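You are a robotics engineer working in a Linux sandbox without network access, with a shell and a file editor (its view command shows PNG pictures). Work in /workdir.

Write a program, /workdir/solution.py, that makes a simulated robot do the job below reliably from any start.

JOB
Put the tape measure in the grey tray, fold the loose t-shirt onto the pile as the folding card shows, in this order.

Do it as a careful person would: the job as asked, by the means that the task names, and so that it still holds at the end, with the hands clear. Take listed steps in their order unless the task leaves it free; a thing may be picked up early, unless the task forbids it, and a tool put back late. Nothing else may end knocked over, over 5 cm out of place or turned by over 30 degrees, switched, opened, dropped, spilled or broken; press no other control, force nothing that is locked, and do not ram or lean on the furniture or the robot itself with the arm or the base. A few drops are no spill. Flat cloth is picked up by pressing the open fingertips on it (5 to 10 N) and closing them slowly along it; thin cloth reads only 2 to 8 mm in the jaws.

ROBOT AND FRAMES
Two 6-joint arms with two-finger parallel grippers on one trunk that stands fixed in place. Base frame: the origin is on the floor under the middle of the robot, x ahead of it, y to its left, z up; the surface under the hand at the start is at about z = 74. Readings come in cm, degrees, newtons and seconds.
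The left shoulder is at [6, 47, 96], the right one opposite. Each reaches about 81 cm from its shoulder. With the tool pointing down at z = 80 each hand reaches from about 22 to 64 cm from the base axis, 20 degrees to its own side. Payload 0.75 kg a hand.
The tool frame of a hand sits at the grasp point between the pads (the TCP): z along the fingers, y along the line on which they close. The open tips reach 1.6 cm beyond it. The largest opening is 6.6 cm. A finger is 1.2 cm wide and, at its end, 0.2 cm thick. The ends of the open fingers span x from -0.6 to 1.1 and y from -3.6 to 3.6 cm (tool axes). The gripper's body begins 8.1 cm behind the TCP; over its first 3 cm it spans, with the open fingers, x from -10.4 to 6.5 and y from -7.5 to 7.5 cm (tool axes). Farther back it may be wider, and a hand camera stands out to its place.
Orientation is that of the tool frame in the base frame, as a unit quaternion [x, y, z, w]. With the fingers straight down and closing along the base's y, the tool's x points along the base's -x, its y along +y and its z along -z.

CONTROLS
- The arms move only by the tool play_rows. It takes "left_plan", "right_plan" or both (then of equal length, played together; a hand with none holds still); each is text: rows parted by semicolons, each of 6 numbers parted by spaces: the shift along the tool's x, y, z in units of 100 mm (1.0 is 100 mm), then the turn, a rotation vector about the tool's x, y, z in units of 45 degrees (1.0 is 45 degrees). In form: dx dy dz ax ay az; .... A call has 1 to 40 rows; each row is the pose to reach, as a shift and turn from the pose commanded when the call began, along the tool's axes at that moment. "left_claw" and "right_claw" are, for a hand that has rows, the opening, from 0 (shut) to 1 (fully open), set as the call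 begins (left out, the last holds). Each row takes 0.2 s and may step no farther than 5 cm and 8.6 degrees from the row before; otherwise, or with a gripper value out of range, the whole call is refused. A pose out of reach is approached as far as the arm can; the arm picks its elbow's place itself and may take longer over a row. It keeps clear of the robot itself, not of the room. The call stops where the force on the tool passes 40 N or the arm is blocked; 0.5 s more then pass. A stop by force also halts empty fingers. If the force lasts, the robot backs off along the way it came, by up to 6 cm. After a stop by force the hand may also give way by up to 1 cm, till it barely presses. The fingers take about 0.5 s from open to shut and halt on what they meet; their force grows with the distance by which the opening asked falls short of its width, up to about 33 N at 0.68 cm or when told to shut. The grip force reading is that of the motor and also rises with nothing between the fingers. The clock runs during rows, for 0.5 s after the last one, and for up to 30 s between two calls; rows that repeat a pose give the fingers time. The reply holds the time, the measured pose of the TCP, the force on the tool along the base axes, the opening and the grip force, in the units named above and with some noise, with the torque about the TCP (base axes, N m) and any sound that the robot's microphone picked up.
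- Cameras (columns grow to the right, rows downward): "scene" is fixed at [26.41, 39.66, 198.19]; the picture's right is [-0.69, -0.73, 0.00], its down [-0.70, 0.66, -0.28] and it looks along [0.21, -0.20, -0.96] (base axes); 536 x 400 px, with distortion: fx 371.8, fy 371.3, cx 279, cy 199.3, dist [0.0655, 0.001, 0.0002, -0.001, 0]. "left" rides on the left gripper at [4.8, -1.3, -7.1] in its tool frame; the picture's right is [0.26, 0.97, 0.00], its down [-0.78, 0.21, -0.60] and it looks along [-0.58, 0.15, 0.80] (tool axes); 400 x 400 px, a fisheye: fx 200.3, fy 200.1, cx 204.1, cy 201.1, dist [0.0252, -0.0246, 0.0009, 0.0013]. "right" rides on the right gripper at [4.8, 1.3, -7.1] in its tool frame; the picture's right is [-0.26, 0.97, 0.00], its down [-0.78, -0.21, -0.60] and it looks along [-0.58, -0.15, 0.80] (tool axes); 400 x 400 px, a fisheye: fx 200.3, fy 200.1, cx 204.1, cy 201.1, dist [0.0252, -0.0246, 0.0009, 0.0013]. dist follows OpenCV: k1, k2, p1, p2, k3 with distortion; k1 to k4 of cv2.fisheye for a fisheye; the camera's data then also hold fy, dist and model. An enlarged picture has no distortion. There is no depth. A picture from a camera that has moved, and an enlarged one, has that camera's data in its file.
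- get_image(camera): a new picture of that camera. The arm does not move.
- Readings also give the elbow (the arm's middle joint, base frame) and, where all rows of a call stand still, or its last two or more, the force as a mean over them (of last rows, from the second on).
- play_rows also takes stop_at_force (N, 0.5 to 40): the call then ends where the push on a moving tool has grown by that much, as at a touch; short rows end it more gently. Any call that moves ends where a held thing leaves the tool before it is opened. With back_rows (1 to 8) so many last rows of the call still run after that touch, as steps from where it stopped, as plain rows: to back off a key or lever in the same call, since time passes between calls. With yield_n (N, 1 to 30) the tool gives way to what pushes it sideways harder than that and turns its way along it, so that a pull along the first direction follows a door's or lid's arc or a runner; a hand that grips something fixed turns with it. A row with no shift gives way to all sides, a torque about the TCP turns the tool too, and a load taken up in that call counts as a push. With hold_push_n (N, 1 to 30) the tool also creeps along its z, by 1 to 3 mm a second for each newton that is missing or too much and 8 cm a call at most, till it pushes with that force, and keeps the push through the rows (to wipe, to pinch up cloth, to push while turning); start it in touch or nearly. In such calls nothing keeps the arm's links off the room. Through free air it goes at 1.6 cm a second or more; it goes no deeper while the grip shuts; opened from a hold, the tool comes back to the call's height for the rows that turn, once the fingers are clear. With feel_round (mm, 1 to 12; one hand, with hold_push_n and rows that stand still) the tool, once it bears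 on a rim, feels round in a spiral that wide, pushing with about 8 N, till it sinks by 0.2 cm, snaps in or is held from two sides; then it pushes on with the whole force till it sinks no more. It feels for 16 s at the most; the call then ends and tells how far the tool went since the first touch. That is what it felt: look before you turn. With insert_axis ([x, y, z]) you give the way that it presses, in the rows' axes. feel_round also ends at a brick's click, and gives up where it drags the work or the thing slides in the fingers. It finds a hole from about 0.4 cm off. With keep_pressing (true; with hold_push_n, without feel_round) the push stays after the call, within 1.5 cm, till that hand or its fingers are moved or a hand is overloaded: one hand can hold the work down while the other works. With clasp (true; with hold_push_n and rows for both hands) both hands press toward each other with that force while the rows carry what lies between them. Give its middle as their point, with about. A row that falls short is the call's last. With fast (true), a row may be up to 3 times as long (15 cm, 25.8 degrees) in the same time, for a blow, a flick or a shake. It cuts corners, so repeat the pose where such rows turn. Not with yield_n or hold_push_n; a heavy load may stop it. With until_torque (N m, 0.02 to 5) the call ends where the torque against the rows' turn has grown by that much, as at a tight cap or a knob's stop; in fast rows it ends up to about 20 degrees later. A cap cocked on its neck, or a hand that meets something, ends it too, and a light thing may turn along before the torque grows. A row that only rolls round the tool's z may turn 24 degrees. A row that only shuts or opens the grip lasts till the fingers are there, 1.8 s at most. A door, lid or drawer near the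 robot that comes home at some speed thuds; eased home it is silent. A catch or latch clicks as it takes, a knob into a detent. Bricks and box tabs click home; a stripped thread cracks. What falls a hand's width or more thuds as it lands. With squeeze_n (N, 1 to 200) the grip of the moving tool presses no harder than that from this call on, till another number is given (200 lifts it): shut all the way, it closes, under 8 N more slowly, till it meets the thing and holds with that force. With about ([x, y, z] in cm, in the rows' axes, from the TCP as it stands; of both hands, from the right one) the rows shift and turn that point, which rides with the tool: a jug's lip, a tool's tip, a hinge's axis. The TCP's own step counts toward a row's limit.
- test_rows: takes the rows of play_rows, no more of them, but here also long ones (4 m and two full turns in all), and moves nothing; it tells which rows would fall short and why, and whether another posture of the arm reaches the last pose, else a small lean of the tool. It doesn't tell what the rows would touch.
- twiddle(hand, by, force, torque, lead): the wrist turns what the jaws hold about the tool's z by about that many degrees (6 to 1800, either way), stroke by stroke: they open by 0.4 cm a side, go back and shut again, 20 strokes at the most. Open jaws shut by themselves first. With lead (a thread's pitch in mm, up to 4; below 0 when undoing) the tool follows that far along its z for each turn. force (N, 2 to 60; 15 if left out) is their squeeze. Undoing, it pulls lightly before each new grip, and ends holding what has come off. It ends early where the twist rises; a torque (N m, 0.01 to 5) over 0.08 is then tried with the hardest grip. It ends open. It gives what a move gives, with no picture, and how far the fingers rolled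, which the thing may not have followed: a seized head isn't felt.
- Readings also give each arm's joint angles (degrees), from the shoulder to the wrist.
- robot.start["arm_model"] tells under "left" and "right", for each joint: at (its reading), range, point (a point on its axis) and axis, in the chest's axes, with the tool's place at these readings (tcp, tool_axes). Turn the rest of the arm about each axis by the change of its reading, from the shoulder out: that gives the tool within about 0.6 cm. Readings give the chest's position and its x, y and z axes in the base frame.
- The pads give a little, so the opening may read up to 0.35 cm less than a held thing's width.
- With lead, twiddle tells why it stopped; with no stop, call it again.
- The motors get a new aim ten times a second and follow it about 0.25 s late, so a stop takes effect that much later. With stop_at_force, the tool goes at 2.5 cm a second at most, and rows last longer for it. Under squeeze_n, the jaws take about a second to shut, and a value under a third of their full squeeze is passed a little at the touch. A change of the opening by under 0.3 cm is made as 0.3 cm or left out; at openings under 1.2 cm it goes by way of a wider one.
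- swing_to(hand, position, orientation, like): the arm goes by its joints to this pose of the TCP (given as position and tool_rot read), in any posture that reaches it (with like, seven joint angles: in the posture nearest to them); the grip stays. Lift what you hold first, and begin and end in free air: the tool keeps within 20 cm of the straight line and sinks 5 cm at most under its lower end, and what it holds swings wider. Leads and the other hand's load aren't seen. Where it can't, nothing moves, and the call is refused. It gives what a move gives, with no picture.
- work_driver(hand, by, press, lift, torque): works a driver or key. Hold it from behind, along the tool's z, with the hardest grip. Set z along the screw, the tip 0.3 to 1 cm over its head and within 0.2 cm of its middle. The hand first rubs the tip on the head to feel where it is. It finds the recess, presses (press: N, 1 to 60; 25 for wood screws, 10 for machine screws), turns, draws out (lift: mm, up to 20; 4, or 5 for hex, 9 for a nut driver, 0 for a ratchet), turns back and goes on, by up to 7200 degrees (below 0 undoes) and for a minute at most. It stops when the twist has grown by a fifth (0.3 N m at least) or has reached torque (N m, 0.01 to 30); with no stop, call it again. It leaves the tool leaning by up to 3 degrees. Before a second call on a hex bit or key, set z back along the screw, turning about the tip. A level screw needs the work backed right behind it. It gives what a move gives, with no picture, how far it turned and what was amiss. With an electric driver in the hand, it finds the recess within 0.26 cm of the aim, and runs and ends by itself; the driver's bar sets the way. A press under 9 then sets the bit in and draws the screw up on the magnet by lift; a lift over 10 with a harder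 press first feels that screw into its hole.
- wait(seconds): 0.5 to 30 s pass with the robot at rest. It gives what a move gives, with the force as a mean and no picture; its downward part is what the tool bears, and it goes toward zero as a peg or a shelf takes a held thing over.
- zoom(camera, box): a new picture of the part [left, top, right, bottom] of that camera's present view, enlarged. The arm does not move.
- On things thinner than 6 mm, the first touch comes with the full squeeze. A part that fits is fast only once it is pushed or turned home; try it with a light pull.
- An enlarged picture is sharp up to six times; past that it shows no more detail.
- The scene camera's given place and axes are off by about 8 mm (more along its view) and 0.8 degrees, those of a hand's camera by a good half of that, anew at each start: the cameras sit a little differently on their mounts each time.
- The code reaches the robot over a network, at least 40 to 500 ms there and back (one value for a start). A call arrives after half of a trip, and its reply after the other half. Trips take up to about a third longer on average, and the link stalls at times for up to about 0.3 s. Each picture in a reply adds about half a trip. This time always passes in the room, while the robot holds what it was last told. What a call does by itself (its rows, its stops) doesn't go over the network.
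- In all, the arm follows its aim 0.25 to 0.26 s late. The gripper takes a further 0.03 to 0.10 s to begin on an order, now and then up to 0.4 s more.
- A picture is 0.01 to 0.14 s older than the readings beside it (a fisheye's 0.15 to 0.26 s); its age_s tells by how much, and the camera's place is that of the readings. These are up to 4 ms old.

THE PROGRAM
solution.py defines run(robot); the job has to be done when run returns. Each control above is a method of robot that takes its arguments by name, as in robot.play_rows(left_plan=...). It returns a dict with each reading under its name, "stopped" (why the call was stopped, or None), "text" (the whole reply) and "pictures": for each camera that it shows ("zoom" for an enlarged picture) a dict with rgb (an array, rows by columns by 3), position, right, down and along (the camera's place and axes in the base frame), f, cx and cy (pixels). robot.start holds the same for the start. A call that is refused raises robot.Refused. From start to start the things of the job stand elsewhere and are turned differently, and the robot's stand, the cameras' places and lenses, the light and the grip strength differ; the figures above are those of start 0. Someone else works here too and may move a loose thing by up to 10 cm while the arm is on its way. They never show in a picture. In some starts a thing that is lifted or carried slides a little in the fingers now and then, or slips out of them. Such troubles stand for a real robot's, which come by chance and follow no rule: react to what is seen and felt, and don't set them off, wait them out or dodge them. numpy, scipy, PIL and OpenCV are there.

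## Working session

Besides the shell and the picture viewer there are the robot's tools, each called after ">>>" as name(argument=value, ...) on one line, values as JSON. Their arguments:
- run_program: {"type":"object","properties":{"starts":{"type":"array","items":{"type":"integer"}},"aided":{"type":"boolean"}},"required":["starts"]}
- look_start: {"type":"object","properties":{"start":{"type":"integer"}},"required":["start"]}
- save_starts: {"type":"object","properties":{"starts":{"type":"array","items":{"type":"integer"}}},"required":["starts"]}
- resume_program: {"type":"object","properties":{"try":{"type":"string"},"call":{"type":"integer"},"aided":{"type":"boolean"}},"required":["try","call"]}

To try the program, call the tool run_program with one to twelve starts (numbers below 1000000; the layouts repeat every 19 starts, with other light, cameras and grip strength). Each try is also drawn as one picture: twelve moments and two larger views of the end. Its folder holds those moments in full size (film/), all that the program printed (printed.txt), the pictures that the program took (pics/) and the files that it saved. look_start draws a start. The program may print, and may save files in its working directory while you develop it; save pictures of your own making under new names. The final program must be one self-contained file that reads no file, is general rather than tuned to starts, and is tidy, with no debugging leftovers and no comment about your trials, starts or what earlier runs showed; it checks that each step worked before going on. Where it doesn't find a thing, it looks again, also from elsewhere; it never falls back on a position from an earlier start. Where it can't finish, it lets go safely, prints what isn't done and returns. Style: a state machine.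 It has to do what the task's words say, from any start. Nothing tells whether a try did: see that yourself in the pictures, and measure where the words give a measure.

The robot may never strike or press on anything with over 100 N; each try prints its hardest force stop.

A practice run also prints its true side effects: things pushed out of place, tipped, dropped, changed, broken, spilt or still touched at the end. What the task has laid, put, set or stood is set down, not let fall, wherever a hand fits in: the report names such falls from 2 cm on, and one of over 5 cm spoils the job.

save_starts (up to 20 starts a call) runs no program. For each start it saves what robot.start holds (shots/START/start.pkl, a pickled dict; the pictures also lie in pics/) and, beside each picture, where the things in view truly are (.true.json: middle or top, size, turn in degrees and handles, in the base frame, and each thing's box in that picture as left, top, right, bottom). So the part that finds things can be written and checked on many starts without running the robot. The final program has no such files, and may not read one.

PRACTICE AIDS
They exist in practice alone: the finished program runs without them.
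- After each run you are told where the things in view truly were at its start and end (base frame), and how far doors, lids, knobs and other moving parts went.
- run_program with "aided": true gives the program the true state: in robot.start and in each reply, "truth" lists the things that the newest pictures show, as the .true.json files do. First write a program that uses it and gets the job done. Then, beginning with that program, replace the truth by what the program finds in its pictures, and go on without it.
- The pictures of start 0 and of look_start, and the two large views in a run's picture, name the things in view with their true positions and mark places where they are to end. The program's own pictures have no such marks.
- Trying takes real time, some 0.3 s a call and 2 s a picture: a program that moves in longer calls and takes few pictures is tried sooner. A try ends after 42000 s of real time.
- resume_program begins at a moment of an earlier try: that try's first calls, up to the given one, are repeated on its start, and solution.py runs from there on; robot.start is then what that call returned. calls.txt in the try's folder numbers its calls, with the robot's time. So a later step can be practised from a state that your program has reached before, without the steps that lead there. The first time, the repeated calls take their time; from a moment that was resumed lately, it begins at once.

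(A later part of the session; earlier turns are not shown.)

```bash
cd /workdir; cat src/c_vision.py
```

```text
# ------------------------------------------------------------------ vision

def project(camera, points):
    """Pixel positions of points in a picture."""
    x, y, z = np.moveaxis((np.asarray(points, float) - camera["position"]) @ camera_axes(camera).T, -1, 0)
    k = camera.get("dist")
    if camera.get("model") == "fisheye":
        radius = np.hypot(x, y) + 1e-9
        angle = np.arctan2(radius, z)
        scale = angle * np.polyval([k[3], k[2], k[1], k[0], 1], angle ** 2) / radius
        u, v = x * scale, y * scale
    else:
        u, v = x / z, y / z
        if k is not None:
            r2 = u * u + v * v
            scale = np.polyval([k[4], k[1], k[0], 1], r2)
            u, v = (u * scale + 2 * k[2] * u * v + k[3] * (r2 + 2 * u * u),
                    v * scale + k[2] * (r2 + 2 * v * v) + 2 * k[3] * u * v)
    return np.stack([camera["cx"] + camera["f"] * u,
                     camera["cy"] + camera.get("fy", camera["f"]) * v], -1)


def remounted(camera, error):
    """The camera, shifted by error[:3] and turned by error[3:]."""
    rotation = Rotation.from_rotvec(error[3:], degrees=True)
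    axes = {axis: rotation.apply(camera[axis]) for axis in ("right", "down", "along")}
    return {**camera, **axes, "position": camera["position"] + error[:3]}


def camera_axes(camera):
    return np.array([camera[axis] for axis in ("right", "down", "along")], float)


def soften(misses, scale):
    """Misses in units of scale, with the large ones counting for little."""
    return np.sqrt(np.log1p((misses / scale) ** 2))


def colours(rgb):
    """Blueness, yellowness and brightness of each pixel."""
    red, green, blue = np.moveaxis(cv2.GaussianBlur(rgb.astype(np.float32), (0, 0), 0.7), 2, 0)
    total = red + green + blue
    return ((blue - red) / (total + 30), (np.minimum(red, 1.3 * green) - blue) / (total + 30),
            total / 3)


def disc(radius):
    return cv2.getStructuringElement(cv2.MORPH_ELLIPSE, (2 * radius + 1,) * 2).astype(bool)


class Plan:
    """A picture laid out as seen from straight above, true for things at height z."""

    CORNER, SIZE, PER_CM = vec(14, -52), (72, 128), 4

    def __init__(self, picture, z):
        cells = np.stack(np.meshgrid(*(np.arange(n * self.PER_CM) for n in self.SIZE), indexing="ij"), -1)
        self.places = self.CORNER + cells / self.PER_CM
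        points = np.dstack([self.places, np.full(cells.shape[:2], z)])
        pixels, rays = project(picture, points), points - picture["position"]
        rows, columns = picture["rgb"].shape[:2]
        seen = ((pixels > 1) & (pixels < (columns - 2, rows - 2))).all(2)
        seen &= rays @ picture["along"] > 0.45 * np.linalg.norm(rays, axis=2)
        self.rgb = cv2.remap(picture["rgb"], pixels.astype(np.float32), None, cv2.INTER_LINEAR)
        blue, yellow, light = colours(self.rgb)
        table_light = np.percentile(light[seen], 70) if seen.any() else 0
        self.yellow = seen & (yellow > 0.17)
        self.cloth = ndimage.binary_opening(seen & (blue > 0.1), disc(1))
        self.grey = seen & (light < 0.62 * table_light) & ~self.cloth & ~self.yellow
        self.hidden = ~seen | ndimage.binary_opening(self.grey & (light < 0.4 * table_light), disc(2))

    def mask(self, polygon):
        corners = np.round((polygon - self.CORNER)[:, ::-1] * self.PER_CM).astype(np.int32)
        return cv2.fillPoly(np.zeros(self.cloth.shape, np.uint8), [corners], 1) > 0

    def patches(self, mask, least, most):
        """The filled connected parts of a mask with an area in that range, largest first."""
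        labels, count = ndimage.label(ndimage.binary_fill_holes(mask))
        areas = np.bincount(labels.ravel())[1:] / self.PER_CM ** 2
        return [labels == 1 + i for i in np.argsort(-areas) if least < areas[i] < most]

    def edge(self, patch, unknown=False):
        """The points of a patch's outline that are in plain view."""
        rim = ndimage.binary_dilation(patch) & ~ndimage.binary_erosion(patch)
        return self.places[rim & ~ndimage.binary_dilation(self.hidden | unknown, disc(3))][::3]

    def box(self, patch):
        """The smallest rectangle round a patch: frame (along its length), length, width."""
        centre, (a, b), angle = cv2.minAreaRect(self.places[patch].astype(np.float32))
        return Frame(centre, angle if a >= b else angle + 90), max(a, b), min(a, b)


def find_tape(picture):
    plan = Plan(picture, TABLE + TAPE_HEIGHT / 2)
    for patch in plan.patches(ndimage.binary_closing(plan.yellow, disc(1)), 11, 36):
        patch = ndimage.binary_opening(patch, disc(4))
        if patch.any():
            frame, length, width = plan.box(patch)
            if width > 0.72 * TAPE_WIDTH and length < 1.5 * TAPE_WIDTH:
                return frame.origin
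    return None


def find_tray(picture):
    plan = Plan(picture, TABLE + TRAY_HEIGHT / 2)
    for patch in plan.patches(ndimage.binary_closing(plan.grey, disc(1)), 70, 170):
        patch = ndimage.binary_opening(patch, disc(4))
        if patch.any():
            frame, length, width = plan.box(patch)
            if abs(vec(length, width) - TRAY_SIZE - 0.8).max() < 2.0:
                return frame
    return None


def whole_shirt():
    return SHIRT_HALF + mirrored(SHIRT_HALF)


def shirt_edge(plan, shirt, within):
    """The edge points of cloth near the outline of the spread shirt."""
    points = plan.edge(sum(plan.patches(plan.cloth, 20, 3000), np.zeros(plan.cloth.shape)) > 0)
    return points[distance_to_outline(points, shirt.polygon(whole_shirt())) < within]


def find_spread_shirt(picture):
    """The frame of the spread shirt: at the middle of the hem, heading for the collar."""
    plan = Plan(picture, FLAT_CLOTH)
    cloth = sum(plan.patches(plan.cloth, 150, 3000), np.zeros(plan.cloth.shape)) > 0
    votes = np.where(cloth, 1, np.where(plan.hidden, 0, -1)).astype(np.float32)
    votes = np.pad(votes[::plan.PER_CM, ::plan.PER_CM], 32)
    best = None
    for heading in range(-180, 180, 10):
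        frame = Frame(vec(32, 32, 0) - toward(heading) * SHIRT_LENGTH / 2, heading)
        corners = np.round(frame.polygon(whole_shirt())[:, ::-1]).astype(np.int32)
        inside = cv2.fillPoly(np.zeros((65, 65), np.uint8), [corners], 1) > 0
        pattern = 2.0 * inside - ndimage.binary_dilation(inside, disc(3))
        scores = cv2.matchTemplate(votes, pattern.astype(np.float32), cv2.TM_CCORR)
        cell = np.unravel_index(scores.argmax(), scores.shape)
        if best is None or scores.max() > best[0]:
            best = scores.max(), Frame(frame.origin[:2] - 32 + cell + plan.CORNER, heading)
    points = shirt_edge(plan, best[1], 4)
    if len(points) < 200:
        return None
    frame, _, misfit = fit_outline(points, whole_shirt, best[1])
    return frame if misfit < 1.5 else None


def find_block(picture, height, least, most, leave_out=(), near=None):
    """A squarish patch of cloth that high: its frame, (length, width) and edge points."""
    plan = Plan(picture, TABLE + height / 2)
    others = sum((plan.mask(polygon) for polygon in leave_out), np.zeros(plan.cloth.shape)) > 0
    others = ndimage.binary_dilation(others, disc(3))
    solid = ndimage.binary_opening(ndimage.binary_fill_holes(plan.cloth) & ~others, disc(3))
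    patches = plan.patches(solid, least, most)
    if near is not None:
        patches.sort(key=lambda patch: np.linalg.norm(plan.places[patch].mean(0) - near[:2]))
    if not patches:
        return None
    frame, length, width = plan.box(patches[0])
    points = plan.edge(patches[0], others)
    if len(points) < 0.55 * (length + width) * 2 * plan.PER_CM * 2 / 3:
        return None
    frame, size, _ = fit_outline(points, rectangle, frame, (length, width))
    return frame, size, points


def area(x0, x1, y0, y1):
    """Points spread over a part of the table."""
    return np.array([(x, y, TABLE + 1) for x in np.linspace(x0, x1, 9) for y in np.linspace(y0, y1, 9)])


def around(point, reach):
    return area(point[0] - reach, point[0] + reach, point[1] - reach, point[1] + reach)


class Eye:
    """The cameras, and keeping the arms out of the scene camera's way."""

    # Resting places, as (outward heading, distance) from each shoulder.
    RESTS = [(-50, 32), (0, 27), (25, 27), (50, 27), (75, 27), (20, 46), (35, 44)]

    def __init__(self, arms):
        self.arms = arms
        self.camera = arms.robot.start["pictures"]["scene"]
        self.place = np.array(self.camera["position"], float)
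        self.latest = self.camera
        self.mount_error = {name: np.zeros(6) for name in ("scene",) + HANDS}

    def shot(self, hand):
        """A picture of a hand's camera and the arm's reading beside it."""
        return self.arms.call("get_image", camera=hand)["pictures"][hand], self.arms.reading(hand)

    def placed(self, name, picture, reading=None):
        """The picture with its camera's true place and axes."""
        error = self.mount_error[name]
        if name == "scene":
            return remounted(picture, error)
        (tip, tool, q), position = reading, np.asarray(picture["position"])
        shift, rotation = self.arms.error(name, q)
        place = tip + shift + rotation.apply(position - tip + tool.apply(error[:3]))
        rotation = rotation * Rotation.from_rotvec(tool.apply(error[3:]), degrees=True)
        return remounted(picture, np.r_[place - position, rotation.as_rotvec(degrees=True)])

    def from_hand(self, hand):
        self.arms.stay([hand])
        return self.placed(hand, *self.shot(hand))

    def zoom(self, points):
        pixels = project(self.placed("scene", self.camera), points)
        size = self.camera["rgb"].shape[1::-1]
        box = np.clip([pixels.min(0) - 4, pixels.max(0) + 4], 0, size).astype(int)
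        self.latest = self.arms.call("zoom", camera="scene", box=box.ravel().tolist())["pictures"]["zoom"]
        return self.placed("scene", self.latest)

    def rest(self, hand, points, choice=0):
        """The resting pose that hides least of the points (or the next best one)."""
        ranking = []
        for heading, distance in self.RESTS:
            heading *= SIDE[hand]
            pose = self.arms.shoulder[hand] + toward(heading) * distance, pointing(heading)
            q = self.arms.angles(hand, *pose)
            covered = np.clip(1 - self.arms.sight_gap(hand, q, self.place, points) / 3, 0, 2).sum()
            ranking.append((covered + abs(q - self.arms.joints(hand))[:3].sum() / 200, pose))
        return sorted(ranking, key=lambda entry: entry[0])[choice][1]

    def step_aside(self, points, hands=HANDS, choice=0):
        goals = {h: self.rest(h, points, choice) for h in hands}
        goals = {h: pose for h, pose in goals.items() if np.linalg.norm(pose[0] - self.arms.tip(h)) > 3}
        if goals:
            self.arms.travel(goals)

    def find(self, what, finder, points):
        """What finder makes of a clear view of the points; tries other and wider views too."""
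        for choice in range(3):
            self.step_aside(points, choice=choice)
            middle = points.mean(0)
            found = finder(self.zoom(middle + (points - middle) * (1.1 + 0.3 * choice)))
            if found is not None:
                return found
        raise GiveUp(f"{what} was not found")

    def calibrate(self, shirt, shots):
        """Fit the errors of the arms and the cameras so that all shots show one and the same shirt.

        A shot is (camera's name, picture, arm's reading). Returns the worst shot's misfit.
        """
        likely = np.r_[3, 3, 3, [0.8] * 6, [0.9, 0.4, 0.5, 3, 1.3, 3, 0.5, 0.5, 0.25, *[0.4] * 6] * 2]

        def adopt(x):
            self.mount_error["scene"] = x[3:9]
            for h, part in zip(HANDS, x[9:].reshape(2, -1)):
                self.arms.joint_error[h], self.arms.offset[h], self.mount_error[h] = np.split(part, [6, 9])
            return Frame(shirt.origin[:2] + x[:2], shirt.heading + x[2])

        def rays(shot, frame, within):
            picture = self.placed(*shot)
            points = shirt_edge(Plan(picture, FLAT_CLOTH), frame, within)
            offsets = np.c_[points, np.full(len(points), FLAT_CLOTH)] - picture["position"]
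            offsets = offsets[-offsets[:, 2] > 0.4 * np.linalg.norm(offsets, axis=1)]
            return offsets[::1 + len(offsets) // 150] @ camera_axes(picture).T

        def misses(x):
            outline, result = adopt(x).polygon(whole_shirt()), []
            for shot, own_rays in zip(shots, all_rays):
                picture = self.placed(*shot)
                place, ways = picture["position"], own_rays @ camera_axes(picture)
                points = place[:2] + ways[:, :2] / ways[:, 2:] * (FLAT_CLOTH - place[2])
                result.append(distance_to_outline(points, outline))
            return result

        x = np.zeros(len(likely))
        for within, scale in ((7, 2.0), (3, 0.7), (1.5, 0.25)):
            frame = adopt(x)
            all_rays = [rays(shot, frame, within) for shot in shots]
            x = least_squares(lambda x: np.r_[soften(np.concatenate(misses(x)), scale), x / likely],
                              x, x_scale=likely, max_nfev=8).x
        return max(np.median(miss) if len(miss) > 30 else np.inf for miss in misses(x))
```

```bash
cd /workdir; cat dev/hooks.py dev/v_11.py dev/build.sh dev/smoke.sh dev/top.py dev/mont.py; ls runs/012_start37 runs/012_start37/film; cat runs/012_start37/printed.txt | tail -30
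```

```text
# ---- development hooks
import os, pickle, time, traceback
np.set_printoptions(precision=1, suppress=True, linewidth=200)
START = int(os.getcwd().split('start')[-1].split('_')[0])
LOG = open('log.txt', 'a')
def log(*a): print(*a, file=LOG, flush=True)
def short(x):
    if isinstance(x, dict): return '{' + ' '.join(f'{k[0]}:{short(v)}' for k, v in x.items()) + '}'
    if isinstance(x, (float, np.floating)): return f'{x:.1f}'
    return str(x)
class DevArms(Arms):
    n = 0; truth = None
    def call(self, name, **k):
        r = super().call(name, **k); self.n += 1
        if r.get('truth') and name in ('zoom', 'get_image'): self.truth = r['truth']
        extra = [l for l in r['text'].split('\n') if l and not l.startswith(('left_', 'right_', 'clock', 'chest', 'left joints', 'right joints', 'head pan', 'stops so far'))] if name in ('play_rows', 'swing_to') else []
        if r.get('stopped') or extra or name == 'swing_to': log(f'  ! #{self.n} {name} {r.get("stopped")}', ' | '.join(extra)[:260])
        return r
class DevEye(Eye):
    k = 0; tag = ''
    def zoom(self, points):
        p = super().zoom(points); self.k += 1; name = f'v{self.k:02d}_{self.tag}'
        cv2.imwrite(name + '.png', p['rgb'][:, :, ::-1])
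        pickle.dump(dict(pic=p, truth=self.arms.truth, tips={h: self.arms.tip(h) for h in HANDS}, rots={h: self.arms.rotation(h).as_quat() for h in HANDS}, error=self.mount_error['scene']), open(name + '.pkl', 'wb'))
        return p
class DevJob(Job):
    SNAP = ()
    def __init__(self, robot):
        super().__init__(robot); self.arms = DevArms(robot); self.eye = DevEye(self.arms); self.t0 = time.time()
    def enter(self, state):
        self.name = self.eye.tag = state.__name__
        log(f'== {self.name} #{self.arms.n} t={self.arms.state["clock"]} real={time.time() - self.t0:.0f}')
        nxt = state()
        if self.name == 'calibrate': log('  joints', short(self.arms.joint_error))
        return nxt
    def true(self, name):
        T = [t for t in self.arms.truth or [] if t['name'] == name]
        return ' '.join(' '.join(f'{k}={v}' for k, v in t.items() if k in ('centre', 'yaw', 'corners', 'top_z', 'neck', 'lies_open') and not (k == 'yaw' and 'tape' in name)) for t in T).replace(', ', ',')
    def see_tape_and_tray(self):
        super().see_tape_and_tray(); log('  tape', self.tape[:2], self.true('tape measure'), 'tray', self.tray.origin[:2], round(self.tray.heading), self.true('grey tray'))
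    def see_spread_shirt(self):
        super().see_spread_shirt(); log('  shirt', self.shirt.origin[:2], short(self.shirt.heading), 'pile', self.pile.origin[:2], self.true('folded blue t-shirt'), 'lane', self.tray and short(self.lane()))
    def note(self, tag, *args):
        a = self.arms
        if tag == 'seen': return log('  seen', *map(short, args), '|', self.true('blue t-shirt'))
        if tag == 'pile': return log('  pile', *map(short, args), '|', self.true('folded blue t-shirt'), '|', self.true('blue t-shirt') if self.name == 'return_pile' else '')
        log(f'  #{a.n} {tag}', *map(short, args), *[f"| {h[0]} {a.tip(h)} F{np.round(a.state[h + '_contact_force']).astype(int)} w{a.opening(h)}" for h in HANDS])
        if (tag not in ('near', 'calibrated', 'carried', 'lowered', 'pressed', 'slack')) if self.SNAP == 'all' else (self.name, tag) in self.SNAP:
            self.eye.tag = self.name + '-' + tag; m = (a.tip('left') + a.tip('right')) / 2; r = 12 + np.linalg.norm(a.tip('left') - a.tip('right')) / 2
            self.eye.zoom(np.vstack([around(m, r), around(m, r * .7) + UP * (m[2] - TABLE + 3)])); self.eye.tag = self.name
def run(robot):
    job = make(robot)
    try: job.run()
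    except Exception: log(traceback.format_exc()[-900:])
    log('end', job.arms.state['clock'], round(time.time() - job.t0))
#        BITE RIDGE DRAG TAUT slope open depth push
V = {31: (2.5, 4, 4, 0, 50, 5.5, 2.0, 10), 32: (2.0, 4, 2, 3, 50, 5.5, 3.0, 12), 33: (3.0, 3, 6, 0, 60, 6.6, 2.5, 8), 34: (2.0, 5, 4, 3, 45, 4.5, 3.0, 16),
     35: (2.5, 3, 2, 0, 60, 5.5, 3.0, 12), 36: (2.5, 5, 6, 3, 50, 6.6, 2.0, 10), 37: (2.0, 4, 4, 0, 55, 5.5, 2.5, 14), 38: (3.0, 4, 4, 3, 60, 6.6, 3.5, 8),
     39: (1.6, 4, 3, 0, 45, 5.5, 2.0, 12), 40: (2.5, 4, 5, 2, 55, 4.5, 2.0, 10), 41: (2.0, 3, 4, 0, 50, 6.6, 3.0, 16), 42: (2.5, 5, 3, 2, 55, 6.0, 2.5, 12)}
class J(DevJob):
    SNAP = 'all'
    BITE, RIDGE, DRAG, TAUT, PACKET_SLOPE, PACKET_OPENING, PACKET_DEPTH, PILE_PUSH = V.get(START, V[31])
    def enter(self, state):
        if self.tries[state.__name__] > (4 if state.__name__ == 'take_tape' else 3): raise GiveUp('dev limit')
        return super().enter(state)
def make(robot): return J(robot)
#!/bin/bash
# build.sh [extra files...] : without arguments the final program
cd /workdir
if [ $# = 0 ]; then cat src/a_base.py src/b_arms.py src/c_vision.py src/d_job.py src/e_run.py > solution.py
else cat src/a_base.py src/b_arms.py src/c_vision.py src/d_job.py dev/hooks.py "$@" > solution.py; fi
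#!/bin/bash
# smoke.sh variant : dry run, then leave the variant built
cd /workdir; dev/build.sh $1 dev/smoke.py; python3 dev/fake.py ${2:-31} 2>&1 | tail -${3:-8}; grep -A14 Traceback /tmp/fake/runs_start${2:-31}/log.txt | tail -8; tail -2 /tmp/fake/runs_start${2:-31}/log.txt | cut -c1-200; dev/build.sh $1
"""top.py run pattern[,pattern..] [x0 x1 y0 y1 z ppc] [starts] -> /tmp/m.png: top views, one row per pattern"""
import sys,glob,pickle,re,os
exec(''.join(open(f'/workdir/src/{f}.py').read() for f in('a_base','b_arms','c_vision')))
def top(p,x0,x1,y0,y1,z,k):
    X,Y=np.meshgrid(np.arange(x1,x0,-1/k),np.arange(y1,y0,-1/k),indexing='ij')
    px=project(p,np.dstack([X,Y,np.full(X.shape,z)])); im=cv2.remap(p['rgb'],px.astype(np.float32),None,cv2.INTER_LINEAR)[:,:,::-1].copy()
    for x in range(int(np.ceil(x0/10))*10,int(x1)+1,10):
        for y in range(int(np.ceil(y0/10))*10,int(y1)+1,10): cv2.drawMarker(im,(int((y1-y)*k),int((x1-x)*k)),(0,0,200),0,4)
    return im
if __name__=='__main__':
    run,pats=sys.argv[1],sys.argv[2].split(','); x0,x1,y0,y1,z,k=map(float,sys.argv[3:9]); cols=int(os.environ.get('C',0))
    dirs=[f'runs/{run}_start{n}' for n in sys.argv[9:]] or sorted(glob.glob(f'runs/{run}_start*'),key=lambda d:int(d.split('start')[1].split('_')[0])); ims=[]
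    for pat in pats:
        name,_,idx=pat.partition(':')
        for d in dirs:
            g=sorted(glob.glob(f'{d}/v*_{name}.pkl'))
            try: D=pickle.load(open(g[int(idx or 0)],'rb'))
            except IndexError:
                if not cols: ims.append(np.zeros((len(np.arange(x1,x0,-1/k)),len(np.arange(y1,y0,-1/k)),3),np.uint8))
                continue
            im=top(D['pic'],x0,x1,y0,y1,z,k); t=[t for t in D['truth'] or [] if t['name']=='blue t-shirt']
            cv2.putText(im,f"{d.split('start')[1]} {name[-12:]} {t[0]['top_z'] if t else ''}",(3,12),0,.45,(0,0,0)); ims.append(im)
    cols=cols or len(dirs)
    while len(ims)%cols: ims.append(np.zeros_like(ims[0]))
    cv2.imwrite('/tmp/m.png',np.vstack([np.hstack(ims[i:i+cols]) for i in range(0,len(ims),cols)]))
import sys,cv2,numpy as np,glob,os
def mont(files,out,cols=3,h=400):
    ims=[]
    for f in files:
        im=cv2.imread(f); s=min(h/im.shape[0],h*1.34/im.shape[1]); im=cv2.resize(im,None,fx=s,fy=s,interpolation=cv2.INTER_AREA if s<1 else cv2.INTER_CUBIC)
        c=np.zeros((h,int(h*1.34)+1,3),np.uint8); c[:im.shape[0],:im.shape[1]]=im[:h,:c.shape[1]]
        p=f.split('/'); cv2.putText(c,(p[1] if len(p)>2 else '')[:14]+' '+p[-1][:-4],(3,14),0,0.5,(0,0,255),1); ims.append(c)
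    while len(ims)%cols: ims.append(np.zeros_like(ims[0]))
    cv2.imwrite(out,np.vstack([np.hstack(ims[i:i+cols]) for i in range(0,len(ims),cols)]))
if __name__=='__main__':
    a=sys.argv[1:]; cols=3; h=400
    while a[0].startswith('-'):
        if a[0]=='-c': cols=int(a[1])
        if a[0]=='-h': h=int(a[1])
        a=a[2:]
    mont(a,'/tmp/m.png',cols,h)
runs/012_start37:
calls.txt
film
film.png
log.txt
pics
printed.txt
solution.py
v01_calibrate.pkl
v01_calibrate.png
v02_spread_face_down.pkl
v02_spread_face_down.png
v03_spread_face_down-pinched.pkl
v03_spread_face_down-pinched.png
v04_spread_face_down-raised.pkl
v04_spread_face_down-raised.png
v05_spread_face_down-hanging.pkl
v05_spread_face_down-hanging.png
v06_spread_face_down-laid.pkl
v06_spread_face_down-laid.png
v07_fold_near_side.pkl
v07_fold_near_side.png
v08_fold_near_side-pinched.pkl
v08_fold_near_side-pinched.png
v09_fold_near_side-raised.pkl
v09_fold_near_side-raised.png
v10_fold_near_side-folded.pkl
v10_fold_near_side-folded.png
v11_swing_strip.pkl
v11_swing_strip.png
v12_swing_strip-slid.pkl
v12_swing_strip-slid.png
v13_swing_strip.pkl
v13_swing_strip.png
v14_fold_hem.pkl
v14_fold_hem.png
v15_fold_hem-slid.pkl
v15_fold_hem-slid.png
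v16_fold_hem-scooped.pkl
v16_fold_hem-scooped.png
v17_fold_hem-raised.pkl
v17_fold_hem-raised.png
v18_fold_hem-up.pkl
v18_fold_hem-up.png
v19_fold_hem-folded.pkl
v19_fold_hem-folded.png
v20_fetch_pile.pkl
v20_fetch_pile.png
v21_fetch_pile.pkl
v21_fetch_pile.png
v22_fetch_pile-slid.pkl
v22_fetch_pile-slid.png
v23_fetch_pile.pkl
v23_fetch_pile.png
v24_fetch_pile.pkl
v24_fetch_pile.png
v25_fetch_pile.pkl
v25_fetch_pile.png
v26_fetch_pile.pkl
v26_fetch_pile.png

runs/012_start37/film:
00_0s.png
01_12s.png
02_32s.png
03_43s.png
04_56s.png
05_69s.png
06_88s.png
07_100s.png
08_113s.png
09_127s.png
10_154s.png
11_162s.png
```

View /workdir/start0/pics/000_scene.png

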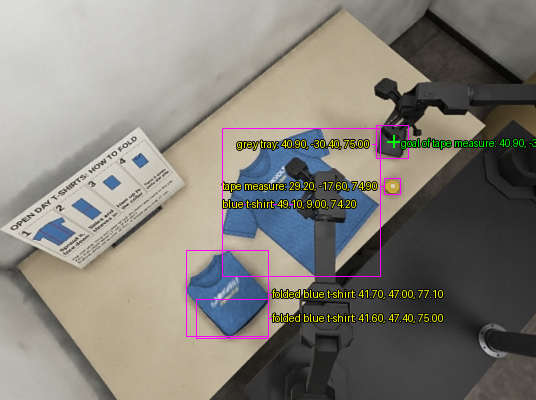

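```bash
cd /workdir; cat runs/012_start37/log.txt | cut -c1-330; python3 dev/mont.py -c 4 -h 330 runs/012_start37/v0[5-9]*.png runs/012_start37/v1[0-9]*.png runs/012_start37/v20*.png
```

```text
== calibrate #0 t=0.0 real=0
  shirt [26.7  3.9] 5.8 pile [47.4 44.7] centre=[47.3,47.6,77.1] yaw=-89.0 centre=[47.2,47.9,75.0] yaw=-92.0 lane None
  #18 calibrated 0.2 | l [46.3 19.  88.5] F[ 8 -3 -3] w6.6 | r [46.  -6.1 89. ] F[ 8  5 -3] w6.6
  joints {l:[ 0.8 -0.1  0.5 -2.3 -0.7  1.1] r:[ 0.3 -0.1 -0.6  2.  -1.   1.1]}
== take_tape #18 t=17.9 real=58
  tape [ 32.4 -23.5] centre=[31.7,-23.5,74.9] tray [ 49. -25.] 98 centre=[48.3,-25.2,75.0] yaw=-83.0
  #26 near [ 32.5 -23.6  74. ] [ 32.4 -23.5  74. ] | l [46.2 19.1 88.7] F[ 4 -1 -1] w6.6 | r [ 32.4 -23.6  76.9] F[0 1 2] w6.6
== put_tape #28 t=36.4 real=97
  #30 carried | l [46.2 19.  88.7] F[ 3 -2 -2] w6.6 | r [ 49.  -25.   78.6] F[-8 -4  1] w4.87
  #32 lowered 74.8 | l [46.2 19.  88.7] F[ 3 -1 -3] w6.6 | r [ 49.4 -24.7  75.1] F[-2 -1  2] w4.87
== take_tape #34 t=44.6 real=118
  tape [ 49.5 -24.8] centre=[48.6,-25.0,75.3] tray [ 49.1 -25. ] 98 centre=[48.3,-25.2,75.0] yaw=-83.0
== spread_face_down #37 t=46.9 real=124
  shirt [26.2  6.7] 6.3 pile [46.4 48.5] centre=[47.3,47.6,77.1] yaw=-89.0 centre=[47.2,47.9,75.0] yaw=-92.0 lane 8.5
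  #44 pinched | l [67.  20.6 75. ] F[-3  0 10] w0.41 | r [26.  16.9 74.6] F[ 0 -4  9] w0.23
  #46 raised | l [66.1 20.9 75.6] F[11 -8 -5] w0.39 | r [25.4 16.  74.8] F[ 1  0 -5] w0.23
  #48 hanging | l [ 21.5  27.2 114.8] F[ 2 -5  5] w0.38 | r [ 21.4 -14.3 115.1] F[2 7 1] w0.2
  #50 laid | l [62.4 27.2 76.3] F[-15   5   1] w0.38 | r [ 62.5 -13.2  76.7] F[-15  -6   3] w0.2
== fold_near_side #53 t=76.5 real=1046
  seen [ 56.4 -14.6  74. ] 88.1 [8.5 6.8] 1.0 | centre=[52.4,8.2,74.6] corners=[[40.3,-14.7,74.2],[63.9,-14.4,74.4],[63.4,27.4,75.2],[38.0,22.7,75.6]] top_z=76.9 lies_open=0.72 neck=[54.6,28.1,74.2]
  #60 pinched {l:[32.2 20.6] r:[ 0.1 13.5]} | l [36.8 18.2 74.8] F[-4  3  8] w0.32 | r [ 43.4 -13.4  74.5] F[-1  0 10] w0.24
  #62 raised | l [37.2 18.3 78.1] F[ 4 -3 -4] w0.29 | r [ 43.2 -14.2  77.7] F[ 6  5 -4] w0.24
  #64 folded | l [55.9 17.5 76.8] F[-10   3   2] w0.26 | r [ 49.1 -14.3  77.1] F[-7 -3  2] w0.23
== swing_strip #67 t=96.3 real=1530
  seen [ 54.9 -15.4  74. ] 90.8 [18.3 18.3 41.9] 0.4 | centre=[54.3,7.1,74.7] corners=[[45.7,-15.6,74.4],[63.4,-15.3,74.2],[62.6,26.5,75.1],[45.1,25.3,74.4]] top_z=77.5 lies_open=0.52 neck=[53.6,26.9,74.2]
  #73 pressed | l [59.3 13.6 75.1] F[-13   8   8] w4.96 | r [50.6 -5.3 75.3] F[-6 -6  3] w5.03
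  #74 slid | l [36.1  5.1 75. ] F[-3  7  8] w4.96 | r [54.7 -4.1 75.1] F[10  8  7] w5.04
== swing_strip #76 t=112.7 real=1934
  seen [64.2 -0.8 74. ] 177.1 [18.3 18.  41.9] 0.4 | centre=[41.6,0.1,74.7] corners=[[63.7,-10.2,74.4],[64.7,7.5,74.2],[22.8,9.7,74.9],[22.9,-7.9,74.3]] top_z=76.8 lies_open=0.53 neck=[21.8,0.7,74.2]
== fold_hem #78 t=115.1 real=1941
  seen [64.2 -0.8 74. ] 177.1 [18.2 18.  41.9] 0.4 | centre=[41.6,0.1,74.7] corners=[[63.7,-10.2,74.4],[64.7,7.5,74.2],[22.8,9.7,74.9],[22.9,-7.9,74.3]] top_z=76.8 lies_open=0.53 neck=[21.8,0.7,74.2]
  #83 pressed | l [61.4  8.9 75.8] F[-8  5  9] w2.93 | r [ 60.6 -10.7  75.7] F[-13  -6   8] w3.02
  #84 slid | l [61.9  5.6 75.9] F[-11   6   5] w2.96 | r [61.8 -6.6 75.7] F[-13  -8   5] w3.03
  #86 scooped {l:-9.4 r:9.4} | l [62.1  5.6 76. ] F[-9  4  4] w0.42 | r [61.7 -6.4 75.7] F[-12  -6   4] w0.48
  #88 raised | l [61.4  6.6 76.3] F[12 -7 -7] w0.42 | r [61.1 -7.2 76.3] F[13  7 -7] w0.47
  #90 up | l [67.3  5.9 96.5] F[ 3 -4 -4] w0.42 | r [66.6 -7.5 96.7] F[ 0  1 -4] w0.45
  #93 folded | l [52.4  7.4 77.1] F[-10   4   4] w0.41 | r [52.1 -7.  77.7] F[3 2 3] w0.43
== fetch_pile #96 t=137.7 real=2548
  seen [52.7  0.8 74. ] 178.1 [25.4 19.9] 1.1 | centre=[54.7,0.1,75.3] corners=[[64.1,-9.7,75.5],[64.0,8.4,75.7],[42.0,9.5,74.9],[41.8,-8.1,74.3]] top_z=79.9 lies_open=0.32 neck=[40.9,0.6,74.2]
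  pile [46.4 48.6 74. ] 180.0 [22.8 19.4] | centre=[47.3,47.6,77.1] yaw=-89.0 centre=[47.2,47.9,75.0] yaw=-92.0 | 
  #103 pressed | l [46.6 48.8 78.1] F[-4  0 18] w6.6 | r [ 49.2 -62.6  96. ] F[ 8 -2  0] w1.83
  #104 slid | l [26.   4.8 78.1] F[-7 18 16] w6.49 | r [ 49.1 -62.6  96. ] F[ 6 -2  0] w1.83
== fetch_pile #106 t=155.3 real=2660
  seen [53.2  0.8 74. ] 178.0 [24.3 19.9] 1.2 | centre=[54.7,0.1,75.3] corners=[[64.1,-9.7,75.5],[64.0,8.4,75.7],[42.0,9.5,74.8],[41.8,-8.1,74.3]] top_z=79.9 lies_open=0.32 neck=[40.9,0.6,74.2]
n
    state = self.enter(state)
  File "solution.py", line 1127, in enter
    return super().enter(state)
           ~~~~~~~~~~~~~^^^^^^^
  File "solution.py", line 1095, in enter
    nxt = state()
  File "solution.py", line 997, in fetch_pile
    self.pile = self.see_pile(self.pile.origin, leave_out=[packet.polygon(rectangle(*size + 1))])
                ~~~~~~~~~~~~~^^^^^^^^^^^^^^^^^^^^^^^^^^^^^^^^^^^^^^^^^^^^^^^^^^^^^^^^^^^^^^^^^^^^
  File "solution.py", line 988, in see_pile
    frame, size, _ = self.eye.find(
                     ~~~~~~~~~~~~~^
        "the pile", lambda picture: find_block(picture, height, 300, 900, leave_out, near), around(near, 19))
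        ^^^^^^^^^^^^^^^^^^^^^^^^^^^^^^^^^^^^^^^^^^^^^^^^^^^^^^^^^^^^^^^^^^^^^^^^^^^^^^^^^^^^^^^^^^^^^^^^^^^^^
  File "solution.py", line 563, in find
    raise GiveUp(f"{what} was not found")
<run_path>.GiveUp: the pile was not found

end 162.0 2696
```

View /tmp/m.png

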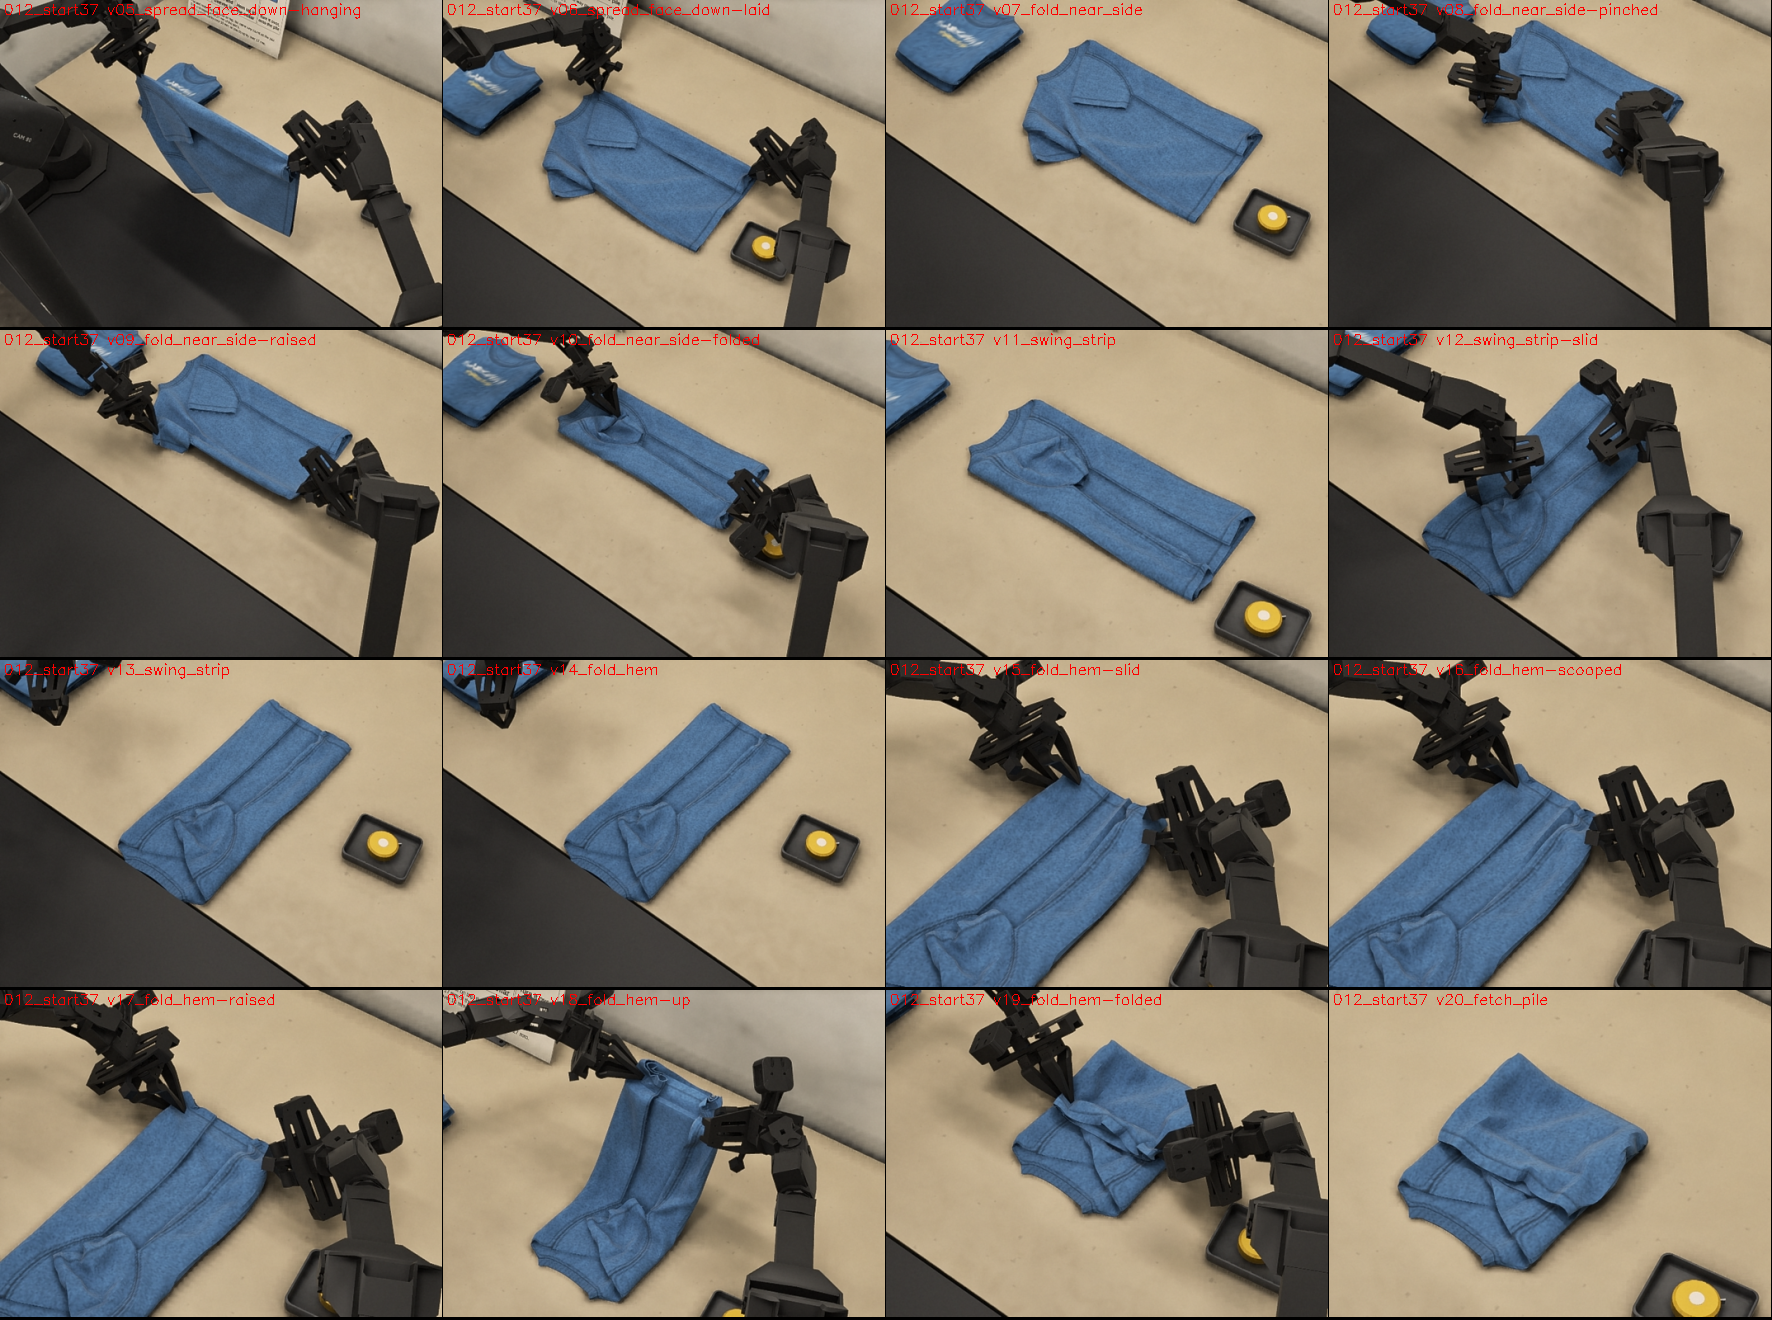

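```bash
cd /workdir; for d in runs/007_start* runs/008_start*; do echo $d: $(ls $d | grep png | tr '\n' ' ' | cut -c1-420); done
```

```text
runs/007_start0: film.png v01_start.png v02_cross.png v03_missed.png v04_held1.png v05_hang.png v06_laid.png v07_far.png v08_fold1.png v09_held2.png v10_near.png v11_fold2.png v12_along.png v13_missed.png
runs/007_start1: film.png v01_start.png
runs/007_start10: film.png v01_start.png v02_cross.png v03_missed.png v04_held1.png v05_hang.png v06_laid.png v07_far.png v08_fold1.png v09_held2.png v10_near.png v11_fold2.png v12_along.png v13_held3.png v14_hemup.png v15_hem.png v16_fold3.png v17_held4.png v18_l.png
runs/007_start12: film.png v01_start.png v02_cross.png v03_held1.png v04_hang.png v05_laid.png v06_far.png v07_fold1.png v08_held2.png v09_near.png v10_fold2.png v11_along.png v12_held3.png v13_hemup.png v14_hem.png v15_fold3.png v16_held4.png v17_l.png v18_hang2.png v19_over.png v20_down.png v21_l.png v22_end.png
runs/007_start13: film.png v01_start.png
runs/007_start17: film.png v01_start.png
runs/007_start3: film.png v01_start.png
runs/007_start5: film.png v01_start.png v02_cross.png v03_held1.png v04_hang.png v05_laid.png v06_far.png v07_fold1.png v08_held2.png v09_near.png v10_fold2.png v11_along.png v12_missed.png
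runs/007_start6: film.png v01_start.png v02_cross.png v03_missed.png v04_held1.png v05_hang.png v06_laid.png v07_far.png v08_fold1.png v09_held2.png v10_near.png v11_fold2.png v12_along.png v13_held3.png v14_hemup.png v15_hem.png v16_fold3.png v17_held4.png v18_l.png v19_hang2.png v20_over.png v21_down.png v22_l.png v23_end.png
runs/007_start7: film.png v01_start.png
runs/007_start8: film.png v01_start.png v02_cross.png v03_held1.png v04_hang.png v05_laid.png v06_far.png v07_fold1.png v08_held2.png v09_near.png v10_fold2.png v11_along.png v12_missed.png v13_held3.png v14_hemup.png v15_hem.png v16_fold3.png v17_held4.png v18_l.png
runs/007_start9: film.png v01_start.png
runs/008_start0: film.png v01_start.png v02_start.png v03_pushed.png v04_l.png v05_left.png v06_left.png v07_pushed.png v08_l.png v09_back.png v10_back.png v11_pressed.png v12_pressed.png
runs/008_start10: film.png v01_start.png v02_pushed.png v03_l.png v04_left.png v05_left.png v06_pushed.png v07_l.png v08_back.png v09_back.png v10_pressed.png v11_pressed.png
runs/008_start5: film.png v01_start.png v02_start.png v03_pushed.png v04_l.png v05_left.png v06_left.png v07_pushed.png v08_l.png v09_back.png v10_back.png v11_pressed.png v12_pressed.png
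runs/008_start7: film.png v01_start.png v02_pushed.png v03_l.png v04_left.png v05_left.png v06_pushed.png v07_l.png v08_back.png v09_back.png v10_pressed.png v11_pressed.png
```

```bash
cd /workdir; python3 dev/mont.py -c 4 -h 300 runs/007_start12/v1[4-9]*.png runs/007_start12/v2*.png runs/007_start6/v1[679]*.png runs/007_start6/v2[013]*.png
```

```text
(no output)
```

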